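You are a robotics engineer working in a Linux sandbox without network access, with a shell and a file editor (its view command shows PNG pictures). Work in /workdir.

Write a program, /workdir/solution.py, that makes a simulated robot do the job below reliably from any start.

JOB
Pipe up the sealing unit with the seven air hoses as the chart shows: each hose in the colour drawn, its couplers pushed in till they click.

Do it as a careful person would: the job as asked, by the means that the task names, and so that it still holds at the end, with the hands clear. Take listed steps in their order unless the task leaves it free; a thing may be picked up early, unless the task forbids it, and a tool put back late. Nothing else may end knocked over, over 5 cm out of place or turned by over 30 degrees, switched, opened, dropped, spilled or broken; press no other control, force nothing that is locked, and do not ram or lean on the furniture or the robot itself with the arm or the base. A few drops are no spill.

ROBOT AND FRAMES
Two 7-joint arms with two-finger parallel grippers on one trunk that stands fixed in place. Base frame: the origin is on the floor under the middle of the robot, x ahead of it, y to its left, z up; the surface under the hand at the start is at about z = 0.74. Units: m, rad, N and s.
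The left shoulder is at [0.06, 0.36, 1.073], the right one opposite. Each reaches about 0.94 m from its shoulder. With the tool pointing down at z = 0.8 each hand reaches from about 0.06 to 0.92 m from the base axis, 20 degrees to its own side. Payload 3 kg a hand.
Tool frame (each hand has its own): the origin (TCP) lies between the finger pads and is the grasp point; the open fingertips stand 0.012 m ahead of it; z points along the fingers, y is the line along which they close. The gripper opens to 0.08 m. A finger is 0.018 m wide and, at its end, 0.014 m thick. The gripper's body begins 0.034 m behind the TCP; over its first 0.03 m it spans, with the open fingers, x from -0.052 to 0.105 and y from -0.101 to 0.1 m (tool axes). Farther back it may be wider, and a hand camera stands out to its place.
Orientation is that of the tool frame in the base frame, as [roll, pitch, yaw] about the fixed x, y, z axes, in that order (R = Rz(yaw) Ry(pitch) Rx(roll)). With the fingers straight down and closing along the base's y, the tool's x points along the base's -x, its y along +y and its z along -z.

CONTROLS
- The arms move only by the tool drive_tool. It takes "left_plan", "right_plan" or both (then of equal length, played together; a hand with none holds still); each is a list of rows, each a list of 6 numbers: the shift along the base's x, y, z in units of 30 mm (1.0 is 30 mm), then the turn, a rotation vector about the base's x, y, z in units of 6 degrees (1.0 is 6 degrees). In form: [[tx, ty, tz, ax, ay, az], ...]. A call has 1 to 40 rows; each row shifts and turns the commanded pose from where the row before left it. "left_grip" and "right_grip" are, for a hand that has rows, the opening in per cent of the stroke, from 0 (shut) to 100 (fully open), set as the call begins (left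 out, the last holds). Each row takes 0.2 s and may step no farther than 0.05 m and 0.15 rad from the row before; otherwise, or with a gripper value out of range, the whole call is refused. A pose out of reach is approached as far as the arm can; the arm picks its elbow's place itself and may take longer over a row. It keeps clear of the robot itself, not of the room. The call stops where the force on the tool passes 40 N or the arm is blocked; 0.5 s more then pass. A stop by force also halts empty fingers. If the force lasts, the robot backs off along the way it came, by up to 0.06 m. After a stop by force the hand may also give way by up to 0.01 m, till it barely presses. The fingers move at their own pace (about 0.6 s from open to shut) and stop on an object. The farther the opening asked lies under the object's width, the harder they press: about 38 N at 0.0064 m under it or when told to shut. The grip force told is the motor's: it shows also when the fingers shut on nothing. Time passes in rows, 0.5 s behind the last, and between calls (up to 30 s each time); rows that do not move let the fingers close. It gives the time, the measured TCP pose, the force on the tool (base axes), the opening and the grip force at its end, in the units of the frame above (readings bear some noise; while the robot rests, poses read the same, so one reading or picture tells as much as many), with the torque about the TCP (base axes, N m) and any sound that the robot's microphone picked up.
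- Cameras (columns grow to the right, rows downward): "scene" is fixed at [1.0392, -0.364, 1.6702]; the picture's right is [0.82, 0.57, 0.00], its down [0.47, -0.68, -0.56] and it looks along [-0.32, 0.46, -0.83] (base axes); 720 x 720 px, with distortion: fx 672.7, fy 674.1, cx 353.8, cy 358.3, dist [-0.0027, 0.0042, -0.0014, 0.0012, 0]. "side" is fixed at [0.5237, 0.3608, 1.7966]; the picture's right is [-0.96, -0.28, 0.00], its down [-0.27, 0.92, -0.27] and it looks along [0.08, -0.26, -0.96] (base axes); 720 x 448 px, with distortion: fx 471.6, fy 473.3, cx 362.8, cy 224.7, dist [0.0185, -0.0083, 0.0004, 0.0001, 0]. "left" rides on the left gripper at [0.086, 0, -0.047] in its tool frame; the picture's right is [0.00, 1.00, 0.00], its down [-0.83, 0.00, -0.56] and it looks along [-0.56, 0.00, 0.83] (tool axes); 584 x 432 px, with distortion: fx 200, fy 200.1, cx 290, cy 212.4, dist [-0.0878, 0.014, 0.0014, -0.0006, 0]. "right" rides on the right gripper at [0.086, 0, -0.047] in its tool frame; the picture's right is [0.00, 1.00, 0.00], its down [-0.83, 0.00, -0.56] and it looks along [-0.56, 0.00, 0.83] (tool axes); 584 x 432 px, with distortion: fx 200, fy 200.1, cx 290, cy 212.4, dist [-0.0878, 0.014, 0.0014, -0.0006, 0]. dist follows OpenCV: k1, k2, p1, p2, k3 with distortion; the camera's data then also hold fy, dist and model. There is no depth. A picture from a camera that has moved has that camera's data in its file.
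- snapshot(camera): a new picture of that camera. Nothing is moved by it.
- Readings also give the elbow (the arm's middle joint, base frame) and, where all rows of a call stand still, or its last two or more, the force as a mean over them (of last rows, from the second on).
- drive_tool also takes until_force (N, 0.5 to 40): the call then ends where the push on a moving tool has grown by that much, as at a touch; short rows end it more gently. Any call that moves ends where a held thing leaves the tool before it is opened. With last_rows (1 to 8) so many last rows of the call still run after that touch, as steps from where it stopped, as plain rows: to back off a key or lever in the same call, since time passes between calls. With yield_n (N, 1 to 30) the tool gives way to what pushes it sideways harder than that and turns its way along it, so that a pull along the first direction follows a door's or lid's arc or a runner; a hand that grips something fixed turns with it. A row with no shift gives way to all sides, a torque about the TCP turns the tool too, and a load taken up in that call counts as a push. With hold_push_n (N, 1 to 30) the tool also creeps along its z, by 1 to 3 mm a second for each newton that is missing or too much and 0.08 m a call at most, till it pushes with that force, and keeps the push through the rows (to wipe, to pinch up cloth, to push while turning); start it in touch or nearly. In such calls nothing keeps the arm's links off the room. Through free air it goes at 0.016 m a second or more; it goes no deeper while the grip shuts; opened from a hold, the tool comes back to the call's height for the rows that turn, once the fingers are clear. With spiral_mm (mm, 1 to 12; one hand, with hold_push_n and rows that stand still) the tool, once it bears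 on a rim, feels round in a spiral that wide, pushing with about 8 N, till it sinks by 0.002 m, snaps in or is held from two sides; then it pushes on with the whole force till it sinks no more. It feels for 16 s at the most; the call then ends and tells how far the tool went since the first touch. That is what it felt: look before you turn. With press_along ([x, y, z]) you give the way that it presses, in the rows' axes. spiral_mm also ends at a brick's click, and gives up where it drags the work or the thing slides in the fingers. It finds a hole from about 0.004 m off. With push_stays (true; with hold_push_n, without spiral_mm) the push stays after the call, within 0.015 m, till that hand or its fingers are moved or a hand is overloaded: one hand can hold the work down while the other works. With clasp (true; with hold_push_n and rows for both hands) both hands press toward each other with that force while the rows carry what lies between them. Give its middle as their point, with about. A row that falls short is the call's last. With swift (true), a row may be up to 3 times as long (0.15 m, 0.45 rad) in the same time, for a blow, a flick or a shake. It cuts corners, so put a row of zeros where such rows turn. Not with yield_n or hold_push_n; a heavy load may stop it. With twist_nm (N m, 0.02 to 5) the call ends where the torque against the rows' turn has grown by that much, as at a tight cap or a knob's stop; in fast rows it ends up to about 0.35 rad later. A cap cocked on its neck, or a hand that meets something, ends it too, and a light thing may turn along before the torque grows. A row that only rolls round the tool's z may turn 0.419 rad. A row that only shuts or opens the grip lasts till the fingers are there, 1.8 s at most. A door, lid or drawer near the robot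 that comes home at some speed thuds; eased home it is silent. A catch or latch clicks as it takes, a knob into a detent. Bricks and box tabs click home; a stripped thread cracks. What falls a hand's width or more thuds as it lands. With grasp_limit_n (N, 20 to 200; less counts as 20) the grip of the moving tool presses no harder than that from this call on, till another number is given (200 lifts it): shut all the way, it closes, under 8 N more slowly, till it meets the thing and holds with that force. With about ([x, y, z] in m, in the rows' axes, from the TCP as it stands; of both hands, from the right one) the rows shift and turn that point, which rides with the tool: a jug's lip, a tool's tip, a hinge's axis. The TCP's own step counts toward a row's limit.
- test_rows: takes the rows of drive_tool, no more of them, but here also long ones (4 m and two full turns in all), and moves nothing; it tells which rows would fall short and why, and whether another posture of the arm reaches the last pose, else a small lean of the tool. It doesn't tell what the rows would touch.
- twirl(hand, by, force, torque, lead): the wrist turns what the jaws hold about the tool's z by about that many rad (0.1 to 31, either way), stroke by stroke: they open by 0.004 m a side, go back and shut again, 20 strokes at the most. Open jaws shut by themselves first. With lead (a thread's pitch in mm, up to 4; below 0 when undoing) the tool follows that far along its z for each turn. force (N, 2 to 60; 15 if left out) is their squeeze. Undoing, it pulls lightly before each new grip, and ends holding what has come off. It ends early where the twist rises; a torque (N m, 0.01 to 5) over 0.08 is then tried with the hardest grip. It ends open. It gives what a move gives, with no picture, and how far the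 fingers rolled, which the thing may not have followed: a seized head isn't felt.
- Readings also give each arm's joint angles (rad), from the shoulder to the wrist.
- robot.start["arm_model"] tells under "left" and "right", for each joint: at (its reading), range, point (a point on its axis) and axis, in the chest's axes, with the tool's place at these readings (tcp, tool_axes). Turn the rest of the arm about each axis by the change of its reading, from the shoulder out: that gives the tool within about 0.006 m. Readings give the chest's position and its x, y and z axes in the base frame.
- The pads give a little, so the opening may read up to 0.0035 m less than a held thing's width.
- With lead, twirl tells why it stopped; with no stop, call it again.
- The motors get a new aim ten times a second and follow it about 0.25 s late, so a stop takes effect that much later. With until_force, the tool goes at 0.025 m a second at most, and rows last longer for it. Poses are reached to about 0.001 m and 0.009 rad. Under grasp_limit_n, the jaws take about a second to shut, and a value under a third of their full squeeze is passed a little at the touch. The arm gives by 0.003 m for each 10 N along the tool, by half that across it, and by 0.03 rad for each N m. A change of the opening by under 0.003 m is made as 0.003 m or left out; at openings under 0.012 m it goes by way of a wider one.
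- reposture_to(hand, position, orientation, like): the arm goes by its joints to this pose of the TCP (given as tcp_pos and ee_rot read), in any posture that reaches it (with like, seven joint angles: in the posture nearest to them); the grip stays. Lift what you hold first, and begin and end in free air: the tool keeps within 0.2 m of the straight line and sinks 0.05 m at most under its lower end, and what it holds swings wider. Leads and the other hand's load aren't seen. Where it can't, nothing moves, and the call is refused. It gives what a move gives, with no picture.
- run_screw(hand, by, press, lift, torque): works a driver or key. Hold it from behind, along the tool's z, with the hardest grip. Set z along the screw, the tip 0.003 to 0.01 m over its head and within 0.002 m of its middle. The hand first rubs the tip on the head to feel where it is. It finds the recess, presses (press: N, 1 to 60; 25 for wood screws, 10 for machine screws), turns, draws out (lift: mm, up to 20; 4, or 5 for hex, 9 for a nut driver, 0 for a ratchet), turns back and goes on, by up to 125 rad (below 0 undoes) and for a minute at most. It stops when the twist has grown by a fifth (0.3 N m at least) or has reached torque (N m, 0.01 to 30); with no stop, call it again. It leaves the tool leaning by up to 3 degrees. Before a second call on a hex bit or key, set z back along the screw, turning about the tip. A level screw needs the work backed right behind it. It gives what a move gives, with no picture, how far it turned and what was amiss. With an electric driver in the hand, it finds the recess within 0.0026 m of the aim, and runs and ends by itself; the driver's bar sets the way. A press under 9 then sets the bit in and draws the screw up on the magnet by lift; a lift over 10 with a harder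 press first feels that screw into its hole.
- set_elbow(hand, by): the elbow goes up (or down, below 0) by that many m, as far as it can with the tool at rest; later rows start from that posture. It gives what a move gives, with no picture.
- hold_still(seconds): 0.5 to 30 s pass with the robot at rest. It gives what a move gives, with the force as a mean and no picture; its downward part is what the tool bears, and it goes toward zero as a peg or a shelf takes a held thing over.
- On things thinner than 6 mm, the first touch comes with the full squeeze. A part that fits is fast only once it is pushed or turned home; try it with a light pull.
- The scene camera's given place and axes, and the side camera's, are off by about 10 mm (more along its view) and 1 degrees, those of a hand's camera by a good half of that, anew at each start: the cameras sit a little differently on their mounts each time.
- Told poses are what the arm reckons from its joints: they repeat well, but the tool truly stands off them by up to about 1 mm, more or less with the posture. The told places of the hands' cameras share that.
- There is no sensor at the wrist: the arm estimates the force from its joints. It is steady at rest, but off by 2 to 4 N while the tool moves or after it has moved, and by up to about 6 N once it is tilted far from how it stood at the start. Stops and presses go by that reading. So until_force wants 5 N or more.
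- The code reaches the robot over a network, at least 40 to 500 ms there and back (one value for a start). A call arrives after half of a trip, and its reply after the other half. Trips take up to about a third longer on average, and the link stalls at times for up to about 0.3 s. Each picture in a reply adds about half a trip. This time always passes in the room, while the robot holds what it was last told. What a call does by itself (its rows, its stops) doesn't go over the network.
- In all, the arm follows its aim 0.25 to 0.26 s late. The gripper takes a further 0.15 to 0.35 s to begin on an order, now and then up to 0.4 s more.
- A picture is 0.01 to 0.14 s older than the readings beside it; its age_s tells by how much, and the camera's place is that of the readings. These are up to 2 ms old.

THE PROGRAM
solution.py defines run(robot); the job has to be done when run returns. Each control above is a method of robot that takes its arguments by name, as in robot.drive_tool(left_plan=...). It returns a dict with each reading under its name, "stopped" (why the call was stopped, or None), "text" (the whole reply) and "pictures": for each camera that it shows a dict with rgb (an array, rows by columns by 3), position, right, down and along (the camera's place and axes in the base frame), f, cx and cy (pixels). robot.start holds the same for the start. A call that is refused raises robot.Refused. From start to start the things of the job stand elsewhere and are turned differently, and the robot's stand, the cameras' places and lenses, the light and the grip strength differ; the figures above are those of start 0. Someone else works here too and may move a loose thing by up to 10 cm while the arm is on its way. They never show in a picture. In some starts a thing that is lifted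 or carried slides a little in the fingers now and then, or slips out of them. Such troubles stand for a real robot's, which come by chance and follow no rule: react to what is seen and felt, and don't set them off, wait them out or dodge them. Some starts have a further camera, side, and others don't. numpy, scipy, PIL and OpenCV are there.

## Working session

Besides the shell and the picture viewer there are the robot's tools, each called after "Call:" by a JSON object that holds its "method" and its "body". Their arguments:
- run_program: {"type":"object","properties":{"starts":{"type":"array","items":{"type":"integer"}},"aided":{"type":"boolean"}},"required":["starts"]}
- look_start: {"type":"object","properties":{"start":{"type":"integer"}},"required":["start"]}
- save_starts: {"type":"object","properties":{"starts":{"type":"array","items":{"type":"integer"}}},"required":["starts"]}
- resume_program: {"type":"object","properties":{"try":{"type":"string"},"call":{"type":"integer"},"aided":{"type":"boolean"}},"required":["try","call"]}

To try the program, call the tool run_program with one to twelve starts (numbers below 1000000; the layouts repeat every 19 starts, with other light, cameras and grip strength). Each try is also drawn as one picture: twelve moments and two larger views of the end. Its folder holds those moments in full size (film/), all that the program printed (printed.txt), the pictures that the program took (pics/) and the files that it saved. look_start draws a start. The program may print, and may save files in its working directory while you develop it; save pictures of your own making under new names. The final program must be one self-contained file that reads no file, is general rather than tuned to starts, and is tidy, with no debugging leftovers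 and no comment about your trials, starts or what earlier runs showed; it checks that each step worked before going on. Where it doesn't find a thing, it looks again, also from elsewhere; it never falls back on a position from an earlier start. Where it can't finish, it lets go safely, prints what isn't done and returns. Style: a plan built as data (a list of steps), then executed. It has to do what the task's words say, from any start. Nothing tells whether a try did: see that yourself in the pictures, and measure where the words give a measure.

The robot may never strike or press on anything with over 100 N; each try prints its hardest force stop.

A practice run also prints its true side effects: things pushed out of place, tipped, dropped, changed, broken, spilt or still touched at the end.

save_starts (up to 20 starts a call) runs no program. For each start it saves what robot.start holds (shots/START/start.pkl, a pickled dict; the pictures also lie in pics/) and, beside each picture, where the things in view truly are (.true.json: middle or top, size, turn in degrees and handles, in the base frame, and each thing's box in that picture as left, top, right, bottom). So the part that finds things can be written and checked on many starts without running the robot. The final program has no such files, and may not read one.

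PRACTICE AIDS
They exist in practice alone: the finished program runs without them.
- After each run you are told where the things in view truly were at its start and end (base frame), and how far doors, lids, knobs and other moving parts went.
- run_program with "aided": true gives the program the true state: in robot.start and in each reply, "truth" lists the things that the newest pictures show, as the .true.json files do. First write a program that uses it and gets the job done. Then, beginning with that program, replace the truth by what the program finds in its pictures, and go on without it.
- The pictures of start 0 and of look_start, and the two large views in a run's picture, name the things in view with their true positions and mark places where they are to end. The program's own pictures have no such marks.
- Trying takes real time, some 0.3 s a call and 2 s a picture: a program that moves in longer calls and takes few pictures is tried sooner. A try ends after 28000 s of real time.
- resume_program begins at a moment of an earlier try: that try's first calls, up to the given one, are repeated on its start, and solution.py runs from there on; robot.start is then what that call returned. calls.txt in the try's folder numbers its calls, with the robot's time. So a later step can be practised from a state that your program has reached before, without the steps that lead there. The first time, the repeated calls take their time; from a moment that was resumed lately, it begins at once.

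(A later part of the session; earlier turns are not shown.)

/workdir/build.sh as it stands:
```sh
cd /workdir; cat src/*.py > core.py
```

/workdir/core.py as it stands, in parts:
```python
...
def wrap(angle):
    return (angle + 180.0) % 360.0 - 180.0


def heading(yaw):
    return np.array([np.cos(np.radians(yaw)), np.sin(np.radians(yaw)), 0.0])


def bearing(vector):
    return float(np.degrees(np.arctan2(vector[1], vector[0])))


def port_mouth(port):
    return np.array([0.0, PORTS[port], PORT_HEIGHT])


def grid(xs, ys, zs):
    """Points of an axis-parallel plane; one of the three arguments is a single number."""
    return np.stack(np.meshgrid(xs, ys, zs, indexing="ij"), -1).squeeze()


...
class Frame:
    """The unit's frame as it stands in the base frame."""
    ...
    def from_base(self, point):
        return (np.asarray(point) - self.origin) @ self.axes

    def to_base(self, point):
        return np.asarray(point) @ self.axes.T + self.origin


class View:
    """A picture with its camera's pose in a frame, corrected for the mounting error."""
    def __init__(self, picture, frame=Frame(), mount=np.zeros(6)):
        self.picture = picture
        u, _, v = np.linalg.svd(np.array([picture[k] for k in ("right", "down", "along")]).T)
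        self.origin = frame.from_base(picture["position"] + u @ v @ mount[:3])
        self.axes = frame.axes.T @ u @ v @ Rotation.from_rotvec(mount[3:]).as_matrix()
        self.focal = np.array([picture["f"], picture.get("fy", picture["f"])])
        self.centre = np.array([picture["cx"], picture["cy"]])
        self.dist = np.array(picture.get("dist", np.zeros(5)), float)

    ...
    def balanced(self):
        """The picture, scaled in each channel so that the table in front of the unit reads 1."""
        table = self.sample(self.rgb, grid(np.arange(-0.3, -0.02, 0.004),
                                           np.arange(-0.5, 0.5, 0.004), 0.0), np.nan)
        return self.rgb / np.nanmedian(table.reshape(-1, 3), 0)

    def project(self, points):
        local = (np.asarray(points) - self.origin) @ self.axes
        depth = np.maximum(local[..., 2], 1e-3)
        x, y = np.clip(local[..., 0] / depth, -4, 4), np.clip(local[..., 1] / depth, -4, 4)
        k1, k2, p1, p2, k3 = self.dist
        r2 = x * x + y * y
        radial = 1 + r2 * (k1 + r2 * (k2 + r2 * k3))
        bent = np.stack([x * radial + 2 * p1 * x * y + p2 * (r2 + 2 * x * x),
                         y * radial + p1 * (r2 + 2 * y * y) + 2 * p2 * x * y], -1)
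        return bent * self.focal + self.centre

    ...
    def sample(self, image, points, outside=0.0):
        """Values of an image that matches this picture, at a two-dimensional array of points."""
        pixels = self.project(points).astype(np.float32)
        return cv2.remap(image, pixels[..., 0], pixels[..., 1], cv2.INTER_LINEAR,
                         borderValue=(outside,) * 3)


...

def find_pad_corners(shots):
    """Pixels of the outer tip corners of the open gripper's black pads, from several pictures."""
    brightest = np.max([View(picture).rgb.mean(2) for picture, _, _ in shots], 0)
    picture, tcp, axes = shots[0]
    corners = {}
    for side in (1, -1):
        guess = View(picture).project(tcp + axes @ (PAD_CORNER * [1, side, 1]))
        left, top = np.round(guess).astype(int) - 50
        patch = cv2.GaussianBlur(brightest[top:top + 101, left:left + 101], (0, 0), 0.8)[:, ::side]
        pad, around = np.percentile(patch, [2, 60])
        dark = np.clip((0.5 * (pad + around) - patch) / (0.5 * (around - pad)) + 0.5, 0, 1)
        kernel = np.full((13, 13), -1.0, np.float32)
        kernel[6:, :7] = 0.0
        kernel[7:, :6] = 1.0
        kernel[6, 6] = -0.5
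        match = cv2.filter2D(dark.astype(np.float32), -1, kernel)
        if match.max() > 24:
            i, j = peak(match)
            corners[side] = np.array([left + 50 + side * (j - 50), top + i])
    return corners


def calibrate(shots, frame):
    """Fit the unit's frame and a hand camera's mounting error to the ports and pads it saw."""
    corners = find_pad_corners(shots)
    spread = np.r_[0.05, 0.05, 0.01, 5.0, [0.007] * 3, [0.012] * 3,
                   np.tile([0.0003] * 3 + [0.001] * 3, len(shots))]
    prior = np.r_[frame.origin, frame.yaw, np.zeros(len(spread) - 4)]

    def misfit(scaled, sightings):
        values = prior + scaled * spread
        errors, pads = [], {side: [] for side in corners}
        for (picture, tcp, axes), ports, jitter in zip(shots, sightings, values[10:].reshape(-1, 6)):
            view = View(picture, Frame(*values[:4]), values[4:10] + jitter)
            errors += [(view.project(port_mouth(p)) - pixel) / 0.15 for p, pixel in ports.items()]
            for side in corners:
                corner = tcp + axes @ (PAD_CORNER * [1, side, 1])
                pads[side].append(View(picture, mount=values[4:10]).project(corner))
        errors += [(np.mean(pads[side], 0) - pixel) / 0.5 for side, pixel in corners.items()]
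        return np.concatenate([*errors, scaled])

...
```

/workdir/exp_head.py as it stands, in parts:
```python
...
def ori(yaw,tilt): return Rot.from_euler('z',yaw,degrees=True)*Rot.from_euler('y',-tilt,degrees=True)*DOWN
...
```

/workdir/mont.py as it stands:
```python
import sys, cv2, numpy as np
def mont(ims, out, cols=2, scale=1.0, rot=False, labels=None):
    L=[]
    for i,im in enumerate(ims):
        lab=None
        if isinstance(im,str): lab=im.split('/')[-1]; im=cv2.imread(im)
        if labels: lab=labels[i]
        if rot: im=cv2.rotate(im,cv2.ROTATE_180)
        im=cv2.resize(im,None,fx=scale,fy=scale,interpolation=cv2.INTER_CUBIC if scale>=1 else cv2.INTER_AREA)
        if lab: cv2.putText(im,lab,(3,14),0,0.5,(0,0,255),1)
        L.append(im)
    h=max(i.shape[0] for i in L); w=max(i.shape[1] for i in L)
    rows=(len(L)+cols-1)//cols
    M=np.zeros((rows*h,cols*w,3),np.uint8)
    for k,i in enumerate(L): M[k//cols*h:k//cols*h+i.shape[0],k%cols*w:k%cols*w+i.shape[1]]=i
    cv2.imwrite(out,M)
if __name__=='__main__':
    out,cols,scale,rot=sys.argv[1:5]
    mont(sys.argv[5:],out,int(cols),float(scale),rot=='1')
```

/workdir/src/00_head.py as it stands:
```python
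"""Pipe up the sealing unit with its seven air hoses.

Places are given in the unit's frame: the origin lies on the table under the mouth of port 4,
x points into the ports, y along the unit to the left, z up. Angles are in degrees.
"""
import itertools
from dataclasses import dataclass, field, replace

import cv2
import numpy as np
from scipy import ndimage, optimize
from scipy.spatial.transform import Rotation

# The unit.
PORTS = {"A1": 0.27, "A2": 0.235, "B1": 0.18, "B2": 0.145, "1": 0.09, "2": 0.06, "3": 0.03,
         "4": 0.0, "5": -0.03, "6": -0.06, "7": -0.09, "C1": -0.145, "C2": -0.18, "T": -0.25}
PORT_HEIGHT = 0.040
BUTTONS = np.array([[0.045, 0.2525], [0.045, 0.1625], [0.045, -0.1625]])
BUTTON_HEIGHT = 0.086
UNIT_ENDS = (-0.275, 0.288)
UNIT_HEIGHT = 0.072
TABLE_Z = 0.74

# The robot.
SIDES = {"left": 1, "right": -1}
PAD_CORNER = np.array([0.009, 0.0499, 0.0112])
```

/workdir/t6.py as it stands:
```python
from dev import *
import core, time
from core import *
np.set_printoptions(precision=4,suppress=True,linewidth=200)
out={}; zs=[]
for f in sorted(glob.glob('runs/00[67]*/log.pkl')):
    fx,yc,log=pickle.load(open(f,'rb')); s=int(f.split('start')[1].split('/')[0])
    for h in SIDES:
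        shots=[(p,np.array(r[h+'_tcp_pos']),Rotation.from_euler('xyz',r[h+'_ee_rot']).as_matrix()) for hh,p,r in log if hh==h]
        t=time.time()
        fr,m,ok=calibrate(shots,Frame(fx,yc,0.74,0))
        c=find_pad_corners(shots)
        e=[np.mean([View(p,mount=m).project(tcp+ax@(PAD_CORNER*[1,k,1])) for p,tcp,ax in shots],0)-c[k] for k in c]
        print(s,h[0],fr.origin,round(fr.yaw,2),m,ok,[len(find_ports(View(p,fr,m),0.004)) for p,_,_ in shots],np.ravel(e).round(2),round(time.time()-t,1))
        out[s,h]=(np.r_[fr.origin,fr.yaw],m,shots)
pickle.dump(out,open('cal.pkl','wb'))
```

View /workdir/v/a.png

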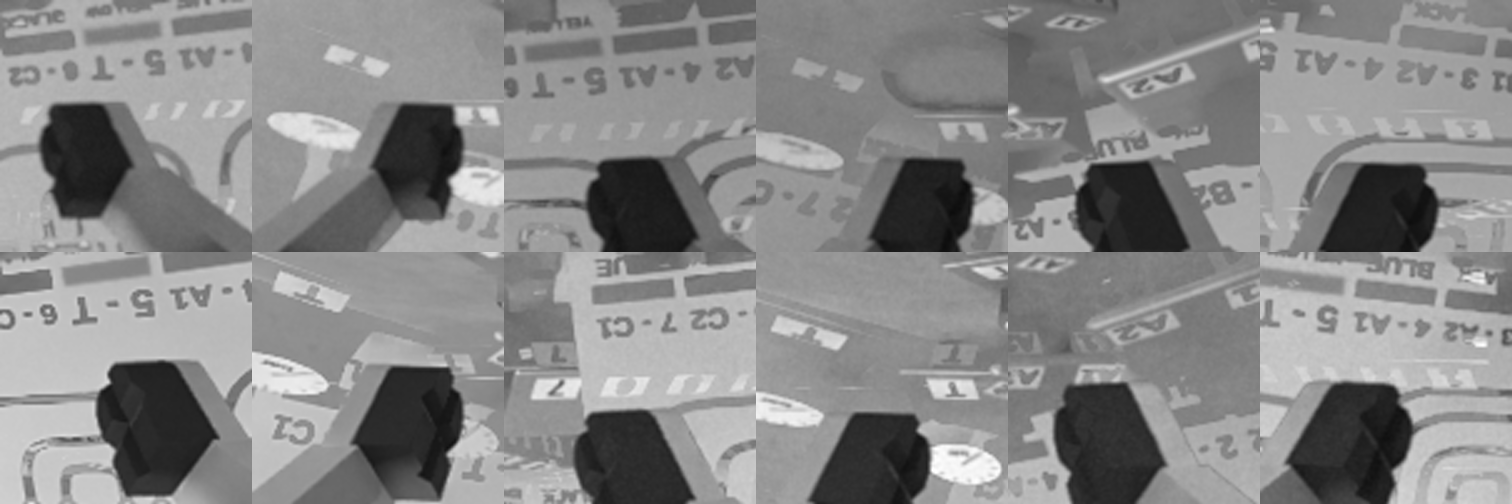

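```bash
cd /workdir && sed -i 's/np.percentile(patch, \[2, 60\])/np.percentile(patch, [2, 25])/' src/20_unit.py && cat > src/50_arm.py <<'E'


# ---------------------------------------------------------------- moving an arm

def tool_turn(yaw, tilt):
    """Fingers down, camera at the back when facing along yaw, leaning back by tilt."""
    return Rotation.from_euler("ZY", [yaw, 180 - tilt], degrees=True)


class Arm:
    """One arm. Its poses are (x, y, z, yaw, tilt); the yaw counts on past a half turn."""

    def __init__(self, robot, hand, frame):
        self.robot, self.hand, self.side = robot, hand, SIDES[hand]
        self.reading, self.mount = robot.start, np.zeros(6)
        self.pose = np.zeros(5)
        self.refer_to(frame)

    def read(self, name):
        return np.array(self.reading[f"{self.hand}_{name}"])

    def refer_to(self, frame):
        self.frame = frame
        self.shoulder = frame.from_base(SHOULDER * [1, self.side, 1])
        self.adopt_reading()

    def measured(self):
        axes = self.frame.axes.T @ Rotation.from_euler("xyz", self.read("ee_rot")).as_matrix()
        yaw = self.pose[3] + wrap(bearing(-axes[:, 0]) - self.pose[3])
        tilt = -np.degrees(np.arcsin(axes[2, 0]))
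        return np.r_[self.frame.from_base(self.read("tcp_pos")), yaw, tilt]

    def adopt_reading(self):
        self.pose = self.measured()
        self.aim = self.read("tcp_pos"), Rotation.from_euler("xyz", self.read("ee_rot"))

    def drive(self, poses, opening=None, **options):
        """Go through the poses, one a row; tell why the call stopped, if it did."""
        rows = []
        for pose in poses:
            aim = self.frame.to_base(pose[:3]), tool_turn(pose[3] + self.frame.yaw, pose[4])
            rows.append([*(aim[0] - self.aim[0]) / 0.03,
                         *(aim[1] * self.aim[1].inv()).as_rotvec(degrees=True) / 6])
            self.aim = aim
        if opening is not None:
            options[f"{self.hand}_grip"] = 100 * opening / STROKE
        self.reading = self.robot.drive_tool(**{f"{self.hand}_plan": np.array(rows).tolist()},
                                             **options)
        self.pose = np.array(poses[-1], float)
        if self.reading["stopped"]:
            gaps = np.array(poses) - self.measured()
            self.pose = poses[np.argmin(np.linalg.norm(gaps[:, :3], axis=1)
                                        + 0.001 * np.abs(wrap(gaps[:, 3])))]
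            self.adopt_reading()
        return self.reading["stopped"]

    def move(self, *waypoints, step=0.04, ease=3, opening=None, **options):
        """Go along straight lines through the waypoints, with eased ends and corners."""
        path = np.array([self.pose, *waypoints], float)
        legs = np.diff(path, axis=0)
        marks = np.r_[0, np.cumsum(np.maximum(np.linalg.norm(legs[:, :3], axis=1) / step,
                                              np.linalg.norm(legs[:, 3:], axis=1) / 7.5))]
        calls = int(marks[-1] // (38 - ease)) + 1
        for first, last in itertools.pairwise(np.linspace(0, marks[-1], calls + 1)):
            ticks = np.pad(np.linspace(first, last, int(last - first) + 2), ease - 1, "edge")
            poses = np.array([np.convolve(np.interp(ticks, marks, values), np.ones(ease) / ease,
                                          "valid") for values in path.T]).T
            stopped = self.drive(poses[1:], opening, **options)
            if stopped:
                return stopped
        return None

    def shift(self, x=0.0, y=0.0, z=0.0, **options):
        return self.move(self.pose + [x, y, z, 0, 0], **options)

    def set_opening(self, opening):
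        self.drive([self.pose], opening)
        return float(self.read("gripper_width"))

    def snapshot(self):
        return self.robot.snapshot(camera=self.hand)["pictures"][self.hand]

    def look(self):
        return View(self.snapshot(), self.frame, self.mount)
E
python3 --version
python3 - <<'E'
s=open('/workdir/src/00_head.py').read()
s=s.replace('PAD_CORNER','SHOULDER = np.array([0.06, 0.36, 1.073])\nSTROKE = 0.08\nPAD_CORNER')
open('/workdir/src/00_head.py','w').write(s)
E
sh build.sh; python3 t6.py 2>&1 | awk '{print $1,$2,$3,$4,$5,$6,$7,$(NF-4),$(NF-3),$(NF-2),$(NF-1)}' | awk 'NR%3==0'
python3 - <<'E'
import sys; sys.path.insert(0,'/workdir')
from core import *
from exp_head import ori
print((tool_turn(30,10)*ori(30,10).inv()).magnitude())
import pickle
st=pickle.load(open('/workdir/shots/0/start.pkl','rb')); print(st.keys()); print(st['arm_model']['left'])
print([pickle.load(open(f'/workdir/shots/{s}/start.pkl','rb'))['chest position'] for s in range(0,19,3)])
E
python3 mont.py v/a.png 3 1.1 1 runs/004_start0/pics/0{09,12,15,32}_left.png runs/005_start0/pics/0{14,37}_right.png
```

```text
Python 3.13.15
20 l [0.7596 0.0503 0.7407] -0.01 [ [-0.19 -0.34 -0.05 -0.04]
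21 r [ 0.661 -0.0004 0.7411] -0.16 [-0.1 -0.54 -0.02 -0.07]
23 l [0.6599 0.0502 0.7401] 0.1 [ [-0.46 -0.1 0.16 -0.17]
24 r [ 0.7105 -0.0505 0.7396] -0.11 [-0.45 -0.45 0.23 0.15]
26 l [0.7601 0.1002 0.7405] 0.14 [ [-0.31 -0.33 -0.09 -0.07]
27 r [ 0.7607 -0.0008 0.741 ] 0.04 -0.41 -0.21 -0.01]
29 l [0.7601 0.0004 0.7406] 0.14 [ [-0.77 -0.03 0.28 -0.09]
30 r [ 0.71 -0.0499 0.7398] -0.06 [-0.93 0.21 0.46 -0.17]
32 l [0.7605 0.0504 0.7402] 0.11 [-0.0041 [-0.51 -0.04 -0.03 -0.36]
33 r [0.7095 0.0502 0.7404] 0.04 [-0.004 [-0.83 -0.16 0.69 0.15]
35 l [0.6599 0.0497 0.7404] 0.18 [ [-0.02 -0.02 -0.1 -0.53]
36 r [0.7604 0.0499 0.7401] -0.02 [ 0.06 -0.25 0.15 -0.19]
5.898059818321143e-17
dict_keys(['stopped', 'text', 't', 'left_tcp_pos', 'left_ee_rot', 'left_ft_force', 'left_ft_torque', 'left_gripper_width', 'left_grip_force', 'left_joint angles', 'left_elbow', 'right_tcp_pos', 'right_ee_rot', 'right_ft_force', 'right_ft_torque', 'right_gripper_width', 'right_grip_force', 'right_joint angles', 'right_elbow', 'chest position', 'chest axes', 'pictures', 'arm_model'])
{'at': [0.10978, -0.18361, 0.0946, 2.3342, 0.02129, 0.99135, 0.19199], 'range': [[-2.86234, 2.86234], [-1.72788, 1.72788], [-2.86234, 2.86234], [0.10472, 3.03687], [-2.86234, 2.86234], [-0.57596, 3.12414], [-3.64774, 2.07694]], 'point': [[0.06, 0.36, 0.0], [0.06, 0.36, 0.0], [0.0026, 0.3663, 0.3107], [0.0821, 0.3497, 0.3257], [0.4414, 0.2784, 0.1841], [0.4414, 0.2784, 0.1841], [0.5277, 0.2616, 0.077]], 'axis': [[0.0, 0.0, -1.0], [0.1095, 0.994, 0.0], [0.1815, -0.02, -0.9832], [0.2013, 0.9794, 0.0172], [-0.821, 0.1591, 0.5484], [0.1899, 0.9818, -0.0005], [0.001, 0.0003, 1.0]], 'slides': [False, False, False, False, False, False, False], 'tcp': [0.5276, 0.2616, -0.023], 'tool_axes': [[-1.0, -0.001, 0.001], [-0.001, 1.0, -0.0003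], [-0.001, -0.0003, -1.0]]}
[[0.0001, -0.0001, 1.073], [0.0001, -0.0001, 1.073], [0.0002, 0.0, 1.0731], [0.0001, 0.0, 1.0731], [-0.0001, -0.0001, 1.0729], [0.0001, 0.0002, 1.0729], [-0.0, -0.0, 1.0729]]
```

View /workdir/v/a.png

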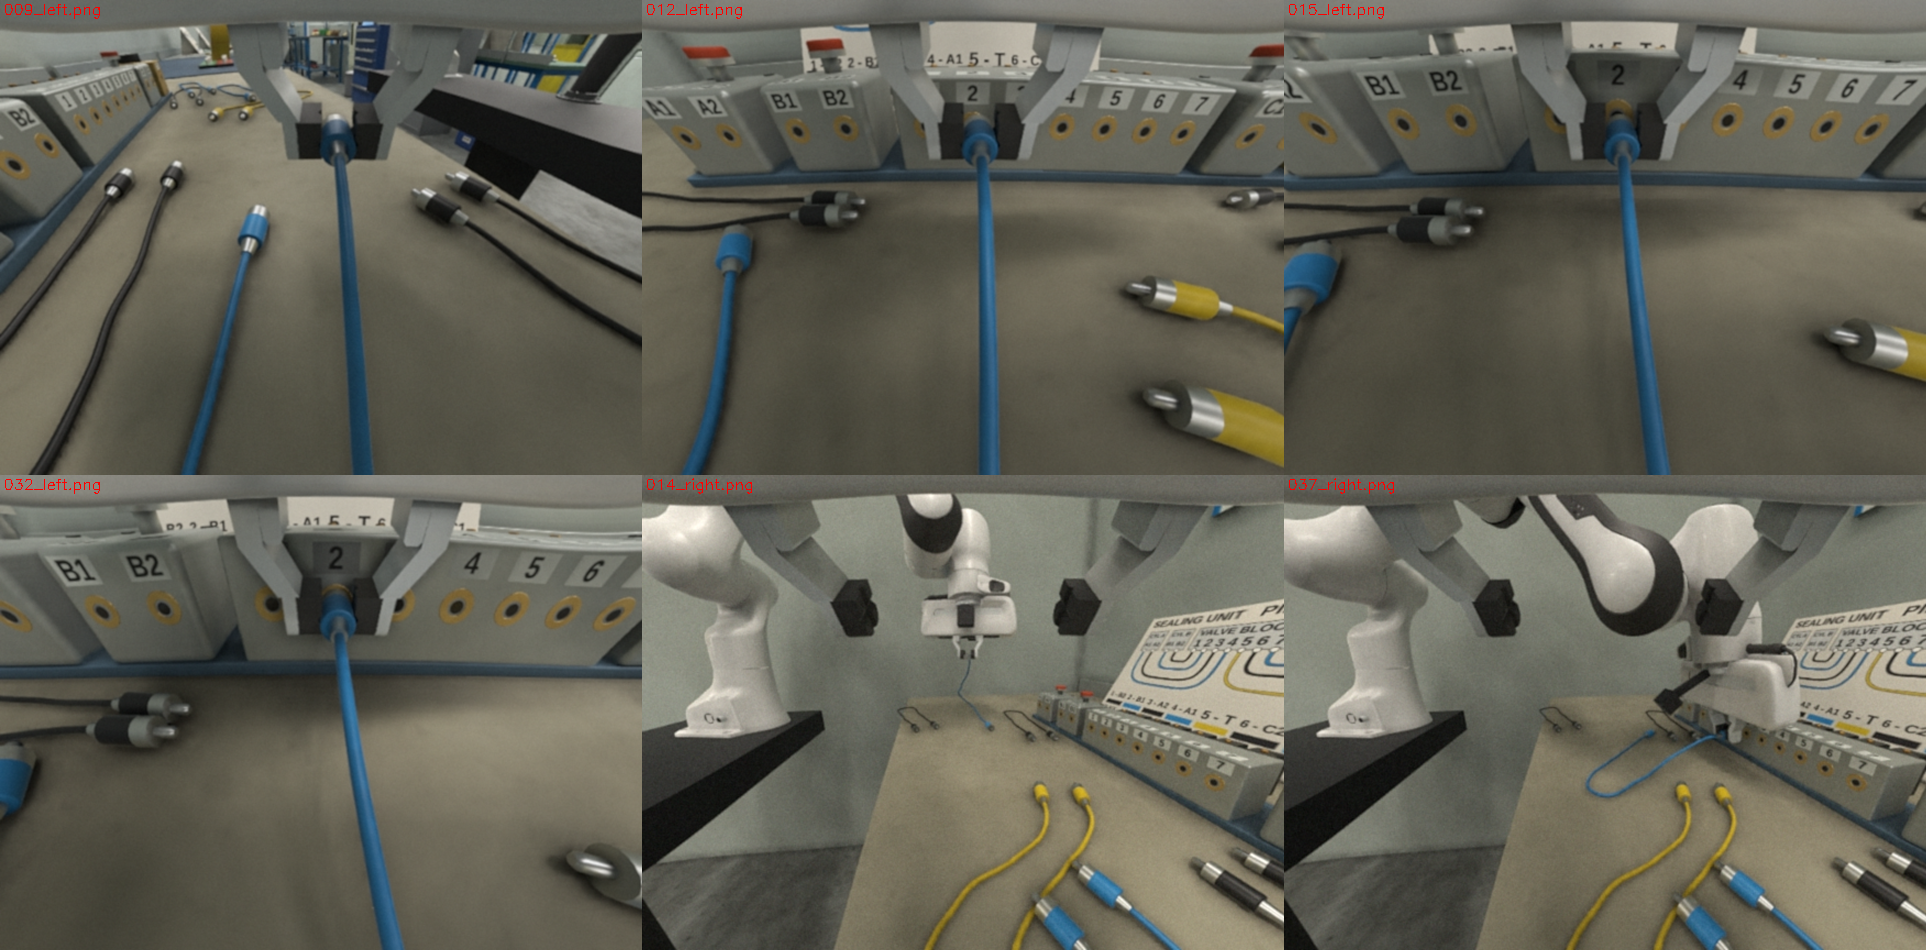

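```bash
cd /workdir && python3 - <<'E'
s=open('/workdir/src/00_head.py').read()
s=s.replace('''# The robot.''','''UNIT_BOXES = (((-0.007, 0.12), (-0.297, 0.307), (0.0, 0.009)),
              ((-0.002, 0.11), UNIT_ENDS, (0.0, 0.09)))
TABLE = ((-0.335, 0.15), (-0.6, 0.6))

# The hoses. A coupler's parts: from and to along its axis, radius, and whether it is coloured.
COLOURS = ("black", "blue", "yellow")
HOSE_LENGTH = 0.40
SLEEVE_RADIUS = 0.007
COUPLER_PARTS = ((-0.042, -0.018, 0.002, True), (-0.018, -0.009, 0.0036, False),
                 (-0.009, 0.009, SLEEVE_RADIUS, True), (0.009, 0.017, 0.0065, False),
                 (0.017, 0.025, 0.002, False))

# The robot.''')
open('/workdir/src/00_head.py','w').write(s)
E
cat > src/30_see.py <<'E'


# ---------------------------------------------------------------- finding hoses and couplers

@dataclass
class Coupler:
    colour: str
    place: np.ndarray
    yaw: float
    score: float = 1.0

    @property
    def tail(self):
        return self.place - 0.02 * heading(self.yaw)


def ramp(values, zero, one):
    return np.clip((values - zero) / (one - zero), 0, 1).astype(np.float32)


def smooth(image, weights, sigma):
    """Weighted mean over a wide neighbourhood."""
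    small = [cv2.GaussianBlur(cv2.resize(part, None, fx=0.25, fy=0.25, interpolation=cv2.INTER_AREA),
                              (0, 0), sigma / 4) for part in (image * weights[..., None], weights)]
    return cv2.resize((small[0] + 1e-4) / (small[1][..., None] + 1e-4), image.shape[1::-1])


def classify(shades):
    """How much each pixel looks like each colour and like steel; the table's shade is 1."""
    red, green, blue = cv2.split(shades)
    tint, light = (blue - red) / (blue + red + 0.25), shades.max(2)
    layers = {"blue": ramp(tint, 0.14, 0.38), "yellow": ramp(tint, -0.1, -0.36)}
    plain = 1 - layers["blue"] - layers["yellow"]
    layers["black"] = ramp(light, 0.78, 0.42) * plain
    layers["steel"] = np.maximum(ramp(tint, 0.015, 0.06), ramp(np.abs(green - 1), 0.1, 0.3)) * (
        plain - layers["black"])
    return layers


def coupler_outlines(place, yaw, pitch=0.0):
    """The two rims of each of a coupler's parts, as an array of parts by points by three."""
    turn = np.linspace(0, 2 * np.pi, 16, endpoint=False)
    rims = [[np.c_[np.full(16, end), radius * np.cos(turn), radius * np.sin(turn)]
             for end in (back, front)] for back, front, radius, _ in COUPLER_PARTS]
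    axes = Rotation.from_euler("ZY", [yaw, -pitch], degrees=True).as_matrix()
    return np.reshape(rims, (-1, 32, 3)) @ axes.T + place


def likeness(outlines, eye, to_pixels, colour, steel):
    """How well a coupler with these outlines explains patches of the colour and steel layers."""
    labels = np.zeros(colour.shape, np.uint8)
    pixels = np.round(16 * to_pixels(outlines)).astype(np.int32)
    for part in np.argsort(-np.linalg.norm(outlines.mean(1) - eye, axis=1)):
        cv2.fillConvexPoly(labels, cv2.convexHull(pixels[part]), int(part) + 1, shift=4)
    drawn = labels > 0
    area, coloured, shiny = (np.bincount(labels[drawn] - 1, weights, len(COUPLER_PARTS))
                             for weights in (None, colour[drawn], steel[drawn]))
    gains = np.where([part[3] for part in COUPLER_PARTS], 2 * coloured - area,
                     0.7 * shiny - 0.25 * area - 0.4 * coloured)
    return gains.sum(), gains / (area + 1)


def climb(merit, start, steps, rounds=3):
    """Pattern search for the highest merit."""
    best, values = merit(start), np.array(start, float)
    for scale in 0.5 ** np.arange(rounds):
        for _ in range(6):
            trials = [values + sign * scale * step for step in np.diag(steps) for sign in (1, -1)]
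            merits = [merit(trial) for trial in trials]
            if max(merits) <= best:
                break
            best, values = max(merits), trials[int(np.argmax(merits))]
    return best, values


class TopView:
    """What one picture shows on the table, as layers with a cell for each square millimetre."""

    CORNER = np.array([-0.42, -0.64])
    POINTS = grid(np.arange(-0.42, 0.2, 0.001), np.arange(-0.64, 0.64, 0.001), 0.004)

    def __init__(self, view):
        self.view = view
        shades = view.sample(cv2.GaussianBlur(view.balanced(), (0, 0), 0.5), self.POINTS, 1.0)
        x, y = self.POINTS[..., 0], self.POINTS[..., 1]
        self.seen = (view.sample(self.open_pixels(), self.POINTS) > 0.99) & (x > TABLE[0][0]) & (
            x < TABLE[0][1]) & (y > TABLE[1][0]) & (y < TABLE[1][1])
        table = smooth(shades, self.seen.astype(np.float32), 30)
        for limit, sigma in ((0.25, 20), (0.12, 12)):
            bare = self.seen & (np.abs(shades / table - 1).max(2) < limit)
            table = smooth(shades, bare.astype(np.float32), sigma)
        self.shades = shades / table
        self.layers = {name: layer * self.seen for name, layer in classify(self.shades).items()}
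        self.couplers = [found for colour in COLOURS for found in self.find_couplers(colour)]

    def open_pixels(self):
        """Where the picture shows neither the fingers nor the unit."""
        mask = np.ones(self.view.picture["rgb"].shape[:2], np.float32)
        mask[self.view.fingertip_row() - 4:] = 0
        for box in UNIT_BOXES:
            for ends in itertools.pairwise(np.linspace(*box[1], 16)):
                corners = grid(box[0], ends, box[2]).reshape(-1, 3)
                if self.view.faces(corners).any():
                    pixels = np.round(self.view.project(corners)).astype(np.int32)
                    cv2.fillConvexPoly(mask, cv2.convexHull(pixels), 0)
        return cv2.erode(mask, np.ones((3, 3)))

    def cells(self, points):
        """Column and row of the cells that show these points."""
        rays = np.asarray(points) - self.view.origin
        flat = self.view.origin + rays * (0.004 - self.view.origin[2]) / rays[..., 2:]
        return (flat[..., :2] - self.CORNER)[..., ::-1] * 1000

    def find_couplers(self, colour):
        depth = cv2.distanceTransform((cv2.blur(self.layers[colour], (3, 3)) > 0.5).astype(np.uint8),
                                      cv2.DIST_L2, 5)
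        depth, found = cv2.GaussianBlur(depth, (0, 0), 1.5), []
        for _ in range(16):
            row, column = np.unravel_index(depth.argmax(), depth.shape)
            if depth[row, column] < 4.0:
                break
            cv2.circle(depth, (int(column), int(row)), 11, 0, -1)
            coupler = self.fit_coupler(colour, row, column)
            if coupler.score > 0.0 and all(distance(coupler.place, c.place) > 0.012 for c in found):
                found.append(coupler)
        return found

    def fit_coupler(self, colour, row, column):
        shift = np.array([[2.0, 0, 100 - 2 * column], [0, 2.0, 100 - 2 * row]])
        patches = [cv2.warpAffine(self.layers[name], shift, (201, 201)) for name in (colour, "steel")]

        def judge(values):
            return likeness(coupler_outlines([*values[:2], SLEEVE_RADIUS], values[2]),
                            self.view.origin, lambda p: 2 * self.cells(p) + shift[:, 2], *patches)

        def merit(values):
            return judge(values)[0]

        starts = [np.r_[self.POINTS[row, column, :2], yaw] for yaw in range(0, 360, 10)]
        merits = np.array([merit(start) for start in starts])
        tops = np.flatnonzero(merits == ndimage.maximum_filter1d(merits, 7, mode="wrap"))
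        _, values = max((climb(merit, starts[k], [0.001, 0.001, 3.0])
                         for k in tops[np.argsort(-merits[tops])[:2]]), key=lambda fit: fit[0])
        hose, ferrule, sleeve, collar, _ = parts = judge(values)[1]
        coupler = Coupler(colour, np.r_[values[:2], SLEEVE_RADIUS], wrap(values[2]),
                          0.3 * hose + 0.3 * ferrule + 0.5 * sleeve + collar)
        coupler.parts = parts
        return coupler
E
python3 - <<'E'
s=open('/workdir/src/10_geom.py').read()
s=s.replace('''def port_mouth''','''def distance(a, b):
    """Distance as seen from above."""
    return np.linalg.norm(np.asarray(a)[..., :2] - np.asarray(b)[..., :2], axis=-1)


def port_mouth''')
s=s.replace("        self.picture = picture\n","        self.picture, self.mount = picture, mount\n")
s=s.replace('''    def project(self, points):''','''    def fingertip_row(self):
        """The row of a hand camera's picture at which the fingers begin."""
        way = Rotation.from_rotvec(-self.mount[3:]).apply(FINGERTIPS - self.mount[:3])
        return int(self.project(self.origin + self.axes @ way)[1])

    def faces(self, points):
        return (np.asarray(points) - self.origin) @ self.axes[:, 2] > 0.01

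    def project(self, points):''')
open('/workdir/src/10_geom.py','w').write(s)
import numpy as np
d=np.array([0.009,0,0.0115])-[0.086,0,-0.047]
print(d@[-0.829,0,-0.559],d@[-0.559,0,0.829])
s=open('/workdir/src/00_head.py').read()
s+='FINGERTIPS = np.array([0.0, 0.0311, 0.0915])  # in the hand camera\'s axes\n'
open('/workdir/src/00_head.py','w').write(s)
E
cat >> dev.py <<'E'
def topimg(tv,layers=False):
    if layers:
        L=tv.layers; im=np.full(tv.seen.shape+(3,),200.)
        for n,c in (('steel',(255,0,255)),('black',(0,0,0)),('blue',(255,100,0)),('yellow',(0,200,255))):
            im+=L[n][...,None]*(np.array(c)-200.)
    else: im=tv.shades[...,::-1]*140
    im=np.clip(im*(0.5+0.5*tv.seen[...,None]),0,255).astype(np.uint8)
    return np.ascontiguousarray(im[::-1,::-1])
def tpx(p): 
    p=np.asarray(p); return (int(round(1279-(p[1]+0.64)*1000)),int(round(619-(p[0]+0.42)*1000)))
def drawc(im,cs,txt=True):
    for c in cs:
        d=np.array([np.cos(np.radians(c.yaw)),np.sin(np.radians(c.yaw)),0])
        cv2.line(im,tpx(c.place),tpx(c.place+0.04*d),(0,0,255),1,cv2.LINE_AA); cv2.circle(im,tpx(c.place),2,(0,255,0),-1)
        if txt: cv2.putText(im,'%.2f'%c.score,tpx(c.place+[0.012,0,0]),0,0.45,(0,0,200),1)
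    return im
E
cat > t9.py <<'E'
from dev import *
from core import *
import time,sys
np.set_printoptions(precision=2,suppress=True,linewidth=200)
cal=pickle.load(open('cal.pkl','rb'))
ims=[]
for s,h,k in [(19,'right',0),(30,'right',0),(27,'left',1)]:
    fr,m,shots=cal[s,h]
    t=time.time(); tv=TopView(View(shots[k][0],Frame(*fr),m)); print(time.time()-t)
    for c in tv.couplers: print(c.colour,c.place[:2],round(c.yaw),round(c.score,2),c.parts)
    ims+=[drawc(topimg(tv),tv.couplers)[130:580,200:1150],topimg(tv,True)[130:580,200:1150]]
mont(ims,'v/a.png',2,1)
E
sh build.sh; python3 t9.py
```

```text
0.0311315 0.0915395
1.0350573062896729
black [-0.08 -0.16] 96 0.55 [-0.07  0.3   0.33  0.32  0.3 ]
black [-0.03  0.16] -90 0.22 [ 0.47 -0.15 -0.01  0.13  0.08]
black [-0.08  0.16] -90 0.19 [ 0.46 -0.15 -0.02  0.11  0.23]
blue [-0.05 -0.24] 102 0.79 [0.04 0.37 0.71 0.31 0.28]
blue [-0.16 -0.13] 108 1.0 [0.52 0.38 0.78 0.34 0.1 ]
blue [-0.09 -0.25] 104 0.79 [0.04 0.38 0.68 0.32 0.23]
blue [-0.21 -0.15] 110 0.88 [0.46 0.37 0.76 0.26 0.18]
yellow [-0.11 -0.03] 69 0.37 [ 0.26 -0.17  0.6   0.05  0.02]
yellow [-0.15 -0.02] 70 0.43 [ 0.49 -0.15  0.62  0.02  0.09]
0.9754235744476318
black [-0.15  0.13] -55 0.66 [0.58 0.1  0.53 0.19 0.2 ]
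black [-0.09 -0.09] 82 0.81 [0.45 0.24 0.64 0.29 0.26]
black [-0.14 -0.09] 92 0.8 [0.45 0.29 0.54 0.3  0.3 ]
black [-0.11  0.15] -57 0.59 [0.58 0.04 0.5  0.15 0.2 ]
blue [-0.22 -0.14] 88 0.94 [0.57 0.29 0.75 0.3  0.25]
blue [-0.18 -0.15] 82 1.04 [0.65 0.35 0.83 0.32 0.25]
blue [-0.29 -0.19] 61 1.0 [0.65 0.34 0.79 0.31 0.23]
blue [-0.25 -0.21] 60 0.99 [0.54 0.33 0.8  0.33 0.34]
yellow [-0.29 -0.01] 86 0.77 [ 0.55 -0.    0.69  0.27  0.1 ]
yellow [-0.24 -0.01] 86 0.57 [ 0.39 -0.02  0.63  0.14  0.15]
0.6584370136260986
black [-0.09  0.23] -98 0.8 [ 0.48 -0.12  0.73  0.33  0.21]
black [-0.05  0.21] -113 0.89 [0.61 0.29 0.57 0.33 0.36]
blue [-0.19  0.17] -90 1.0 [0.69 0.24 0.78 0.33 0.31]
blue [-0.15  0.17] -88 1.03 [0.64 0.27 0.78 0.37 0.33]
yellow [-0.19 -0.01] 123 0.63 [ 0.61 -0.02  0.59  0.16  0.31]
yellow [-0.15  0.01] 122 0.66 [ 0.62 -0.07  0.59  0.2   0.33]
```

View /workdir/v/a.png

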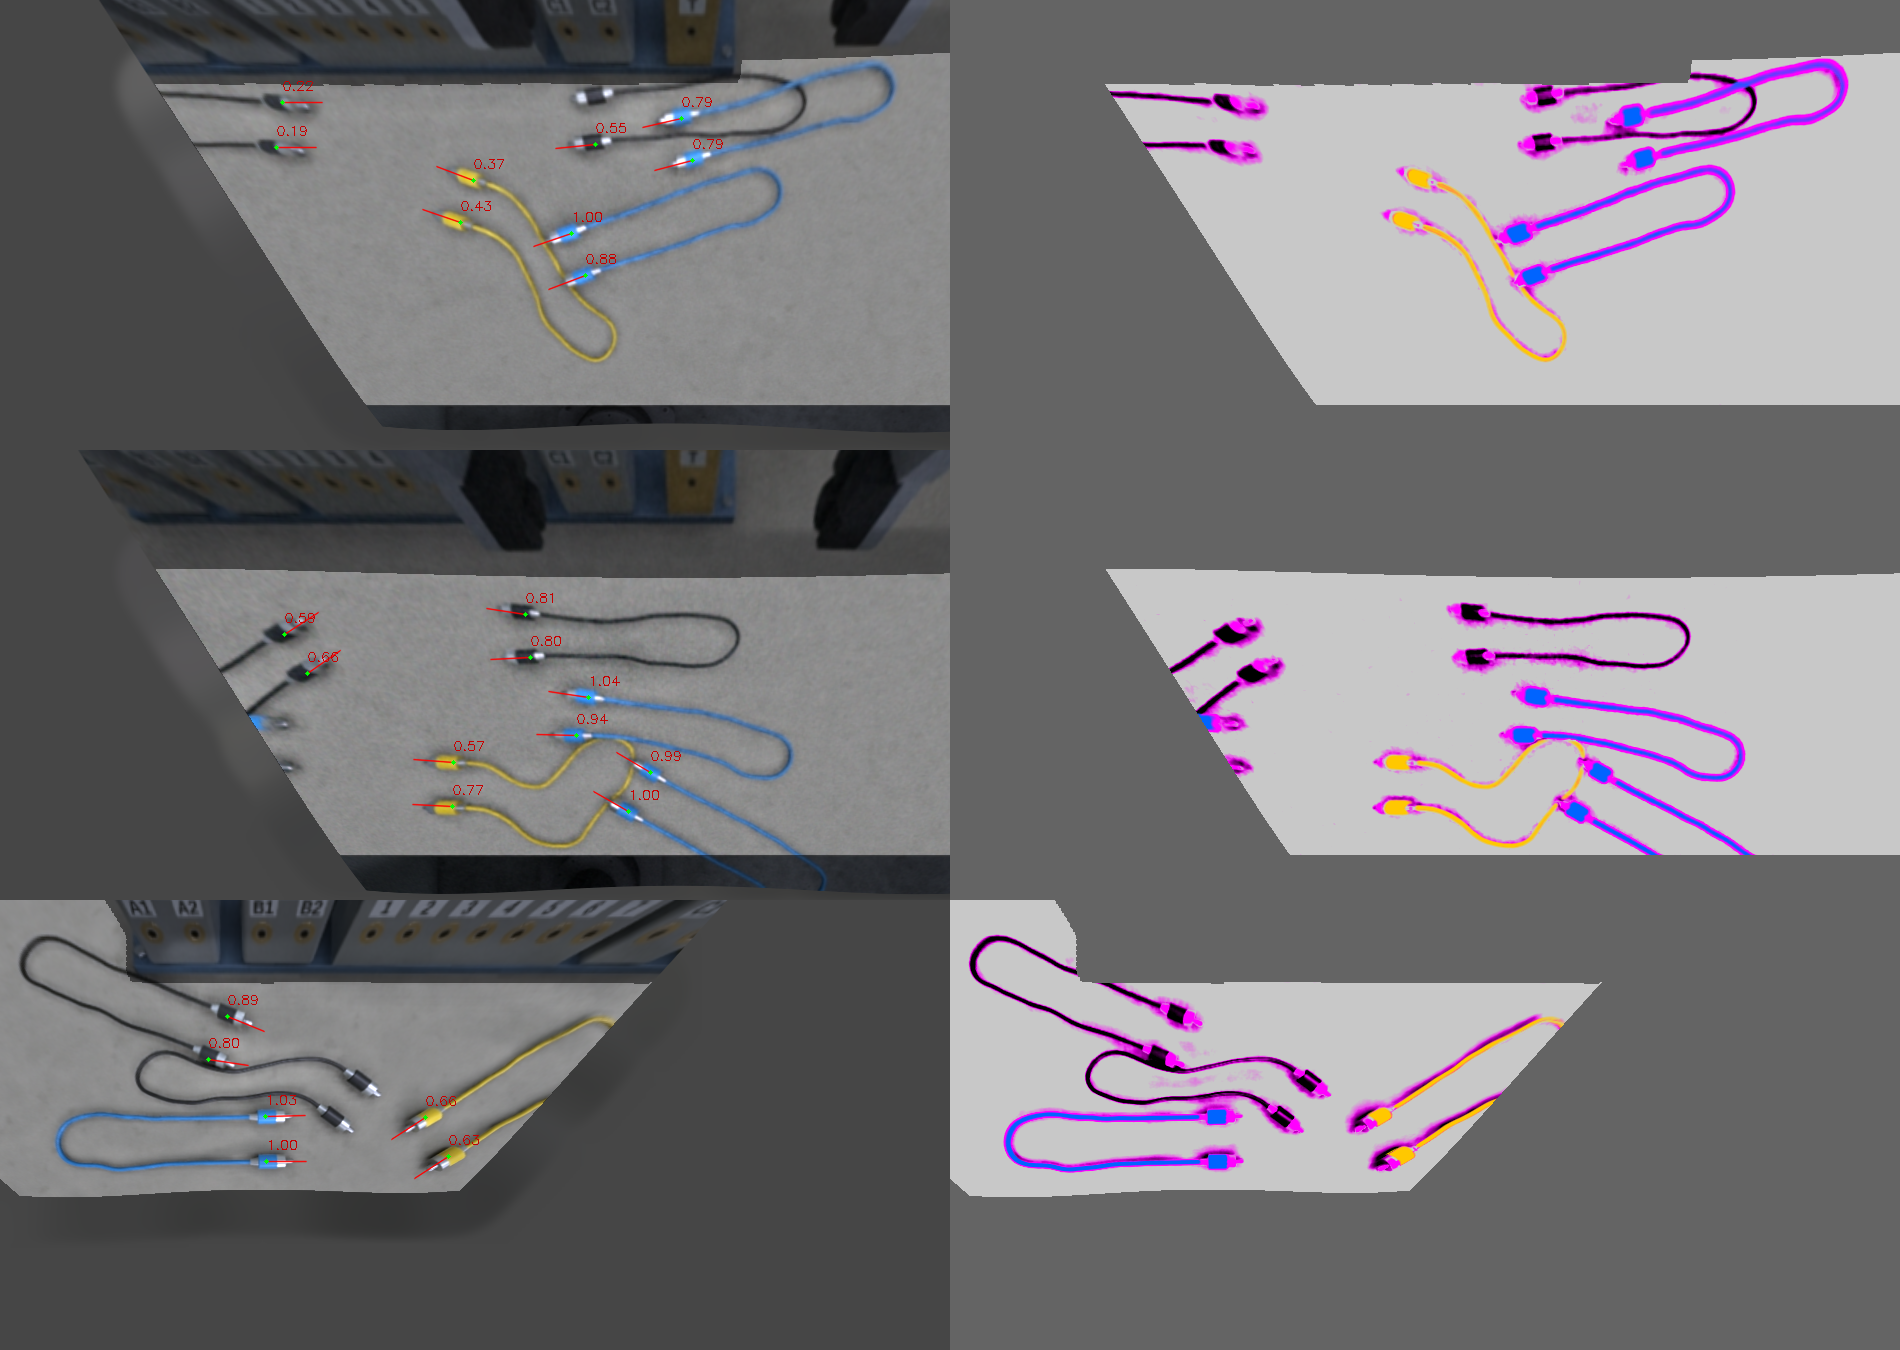

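```bash
cd /workdir && python3 - <<'E'
s=open('src/20_unit.py').read()
s=s.replace("def find_pad_corners(shots):","def find_pad_corners(pictures):").replace("for picture, _, _ in shots]","for picture in pictures]")
s=s.replace("    picture, tcp, axes = shots[0]\n    corners = {}\n","    view, corners = View(pictures[0]), {}\n")
s=s.replace("guess = View(picture).project(tcp + axes @ (PAD_CORNER * [1, side, 1]))","guess = view.project(view.from_tool(PAD_CORNER * [1, side, 1]))")
s=s.replace("def calibrate(shots, frame)","def calibrate(pictures, frame)").replace("find_pad_corners(shots)","find_pad_corners(pictures)").replace("len(shots)","len(pictures)")
s=s.replace("for (picture, tcp, axes), ports, jitter in zip(shots,","for picture, ports, jitter in zip(pictures,")
s=s.replace('''            for side in corners:
                corner = tcp + axes @ (PAD_CORNER * [1, side, 1])
                pads[side].append(View(picture, mount=values[4:10]).project(corner))
''','''            view = View(picture, mount=values[4:10])
            for side in corners:
                pads[side].append(view.project(view.from_tool(PAD_CORNER * [1, side, 1])))
''')
open('src/20_unit.py','w').write(s)
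s=open('src/10_geom.py').read()
a=s.index("    def fingertip_row"); b=s.index("    def faces")
s=s[:a]+'''    def from_tool(self, points):
        """Where points that ride on the camera's hand were when the picture was taken."""
        return self.frame.from_base(self.picture["tcp"] + points @ self.picture["tool"].T)

'''+s[b:]
s=s.replace("self.picture, self.mount = picture, mount","self.picture, self.frame = picture, frame")
open('src/10_geom.py','w').write(s)
s=open('src/00_head.py').read()
s=s[:s.index("FINGERTIPS")]+'''FINGER_SECTIONS = ((0.013, 0.010, -0.003, 0.015), (-0.006, 0.012, -0.003, 0.017),
                   (-0.036, 0.022, 0.008, 0.062))  # z, half width, and y beyond the opening
'''
s=s.replace("(-0.007, 0.12)","(-0.004, 0.12)")
open('src/00_head.py','w').write(s)
s=open('src/30_see.py').read()
a=s.index("    def open_pixels"); b=s.index("    def cells")
s=s[:a]+'''    def open_pixels(self):
        """Where the picture shows neither the gripper nor the unit."""
        view, half = self.view, self.view.picture["opening"] / 2
        solids = [grid(xs, ends, zs) for xs, ys, zs in UNIT_BOXES
                  for ends in itertools.pairwise(np.linspace(*ys, 16))]
        for side in (1, -1):
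            sections = [view.from_tool(grid([-x, x], side * (half + np.array(ys)), z))
                        for z, x, *ys in FINGER_SECTIONS]
            solids += [np.array(pair) for pair in itertools.pairwise(sections)]
        mask = np.ones(view.picture["rgb"].shape[:2], np.float32)
        mask[int(view.project(view.from_tool(np.array([0.0, 0.0, -0.028])))[1]):] = 0
        for corners in solids:
            if view.faces(corners).any():
                pixels = np.round(view.project(corners.reshape(-1, 3))).astype(np.int32)
                cv2.fillConvexPoly(mask, cv2.convexHull(pixels), 0)
        return mask

'''+s[b:]
open('src/30_see.py','w').write(s)
s=open('src/50_arm.py').read()
s=s.replace('''        return self.robot.snapshot(camera=self.hand)["pictures"][self.hand]
''','''        return {**self.robot.snapshot(camera=self.hand)["pictures"][self.hand],
                "tcp": self.read("tcp_pos"), "opening": self.read("gripper_width"),
                "tool": Rotation.from_euler("xyz", self.read("ee_rot")).as_matrix()}
''')
open('src/50_arm.py','w').write(s)
E
sh build.sh
cat > t6.py <<'E'
from dev import *
from core import *
np.set_printoptions(precision=4,suppress=True,linewidth=200)
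out={}; E=[]
for f in sorted(glob.glob('runs/00[67]*/log.pkl')):
    fx,yc,log=pickle.load(open(f,'rb')); s=int(f.split('start')[1].split('/')[0])
    for h in SIDES:
        shots=[{**p,'tcp':np.array(r[h+'_tcp_pos']),'tool':Rotation.from_euler('xyz',r[h+'_ee_rot']).as_matrix(),'opening':0.08} for hh,p,r in log if hh==h]
        fr,m,ok=calibrate(shots,Frame(fx,yc,0.74,0))
        e=fr.origin-[round((fr.origin[0]-.01)*20)/20+.01,round(fr.origin[1]*20)/20,0.74]; E.append(np.r_[e*1000,fr.yaw,ok,len(find_pad_corners(shots))])
        out[s,h]=(np.r_[fr.origin,fr.yaw],m,shots)
E=np.array(E); print(E.mean(0),E.std(0),E.min(0),E.max(0),sep='\n')
pickle.dump(out,open('cal.pkl','wb'))
# truth per layout
T={}
for L in range(19):
    cs={};cor=[]
    for f in glob.glob(f'shots/{L}/pics/*.true.json'):
        for t in json.load(open(f))['things']:
            if 'coupler' in t['name']: cs[tuple(t['centre'])]=t['name'].split()[0]
            elif 'hose' in t['name']: cor+=[(t['name'].split()[0],np.array(c)) for c in t['corners']]
    T[L]=[]
    for c,n in cs.items():
        c=np.array(c); k=[p for m,p in cor if m==n and abs(np.linalg.norm(p-c)-0.02)<0.002]
        T[L].append((n,c,bearing(c-k[0]) if k else None))
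    print(len(T[L]),sum(t[2] is not None for t in T[L]),end=' | ')
pickle.dump(T,open('truth.pkl','wb'))
E
python3 t6.py
cat > t10.py <<'E'
from dev import *
from core import *
cal=pickle.load(open('cal.pkl','rb')); T=pickle.load(open('truth.pkl','rb'))
TopView.find_couplers=lambda s,c:[]
D={k:[] for k in ('sleeve','shadow','collar','hose')}; ims=[]
for (s,h),(fr,m,shots) in cal.items():
  for k in (0,1):
    F=Frame(*fr); tv=TopView(View(shots[k],F,m))
    for n,c,y in T[s-19]:
        c=F.from_base(c)
        if y is None or n!='black' or distance(c,tv.view.origin)>tv.view.origin[2]: continue
        u,v=heading(y),heading(y+90); c=c-0.004*u
        def get(a,b,z):
            P=np.array([c+i*u+j*v+[0,0,z] for i in a for j in b]); q=np.round(tv.cells(P)).astype(int)
            return tv.shades[q[:,1],q[:,0]][tv.seen[q[:,1],q[:,0]]]
        D['sleeve']+=list(get([-.004,0,.004],[-.003,0,.003],0.006)); D['collar']+=list(get([.013],[-.003,0,.003],0.005))
        D['shadow']+=list(get([-.004,0,.004],[-.012,.012],0)); D['hose']+=list(get([-.025,-.03],[0],0))
        q=np.round(tv.cells(c)).astype(int)
        if tv.seen[q[1],q[0]] and np.random.rand()<0.3: ims.append(np.clip(tv.shades[q[1]-25:q[1]+25,q[0]-35:q[0]+35,::-1]*140,0,255).astype(np.uint8))
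im=np.full((400,700,3),255,np.uint8)
for k,col in (('shadow',(0,180,0)),('collar',(255,0,255)),('hose',(0,0,255)),('sleeve',(0,0,0))):
    for r,g,b in D[k]: cv2.circle(im,(int(g*500),int(300-(b-r)*1000)),1,col,-1)
for g in np.arange(0,1.4,.2): cv2.putText(im,'%.1f'%g,(int(g*500),395),0,.4,(0,0,0))
for g in np.arange(0,.3,.05): cv2.putText(im,'%.2f'%g,(0,int(300-g*1000)),0,.4,(0,0,0))
mont(ims[:40],'v/b.png',8,2); b=cv2.imread('v/b.png'); o=np.zeros((500,1820,3),np.uint8); o[:b.shape[0],:1120]=b; o[:400,1120:]=im; cv2.imwrite('v/a.png',o)
E
python3 t10.py
```

```text
[ 0.0159 -0.046   0.3409  0.04    1.      2.    ]
[0.4852 0.5701 0.4379 0.1123 0.     0.    ]
[-1.4372 -1.579  -0.7988 -0.2784  1.      2.    ]
[0.9686 1.2291 1.2166 0.3325 1.     2.    ]
10 10 | 10 10 | 10 10 | 10 10 | 10 10 | 10 10 | 10 9 | 10 10 | 10 10 | 10 10 | 10 10 | 10 10 | 10 9 | 10 10 | 10 10 | 10 9 | 10 9 | 10 10 | 10 9 | 
```

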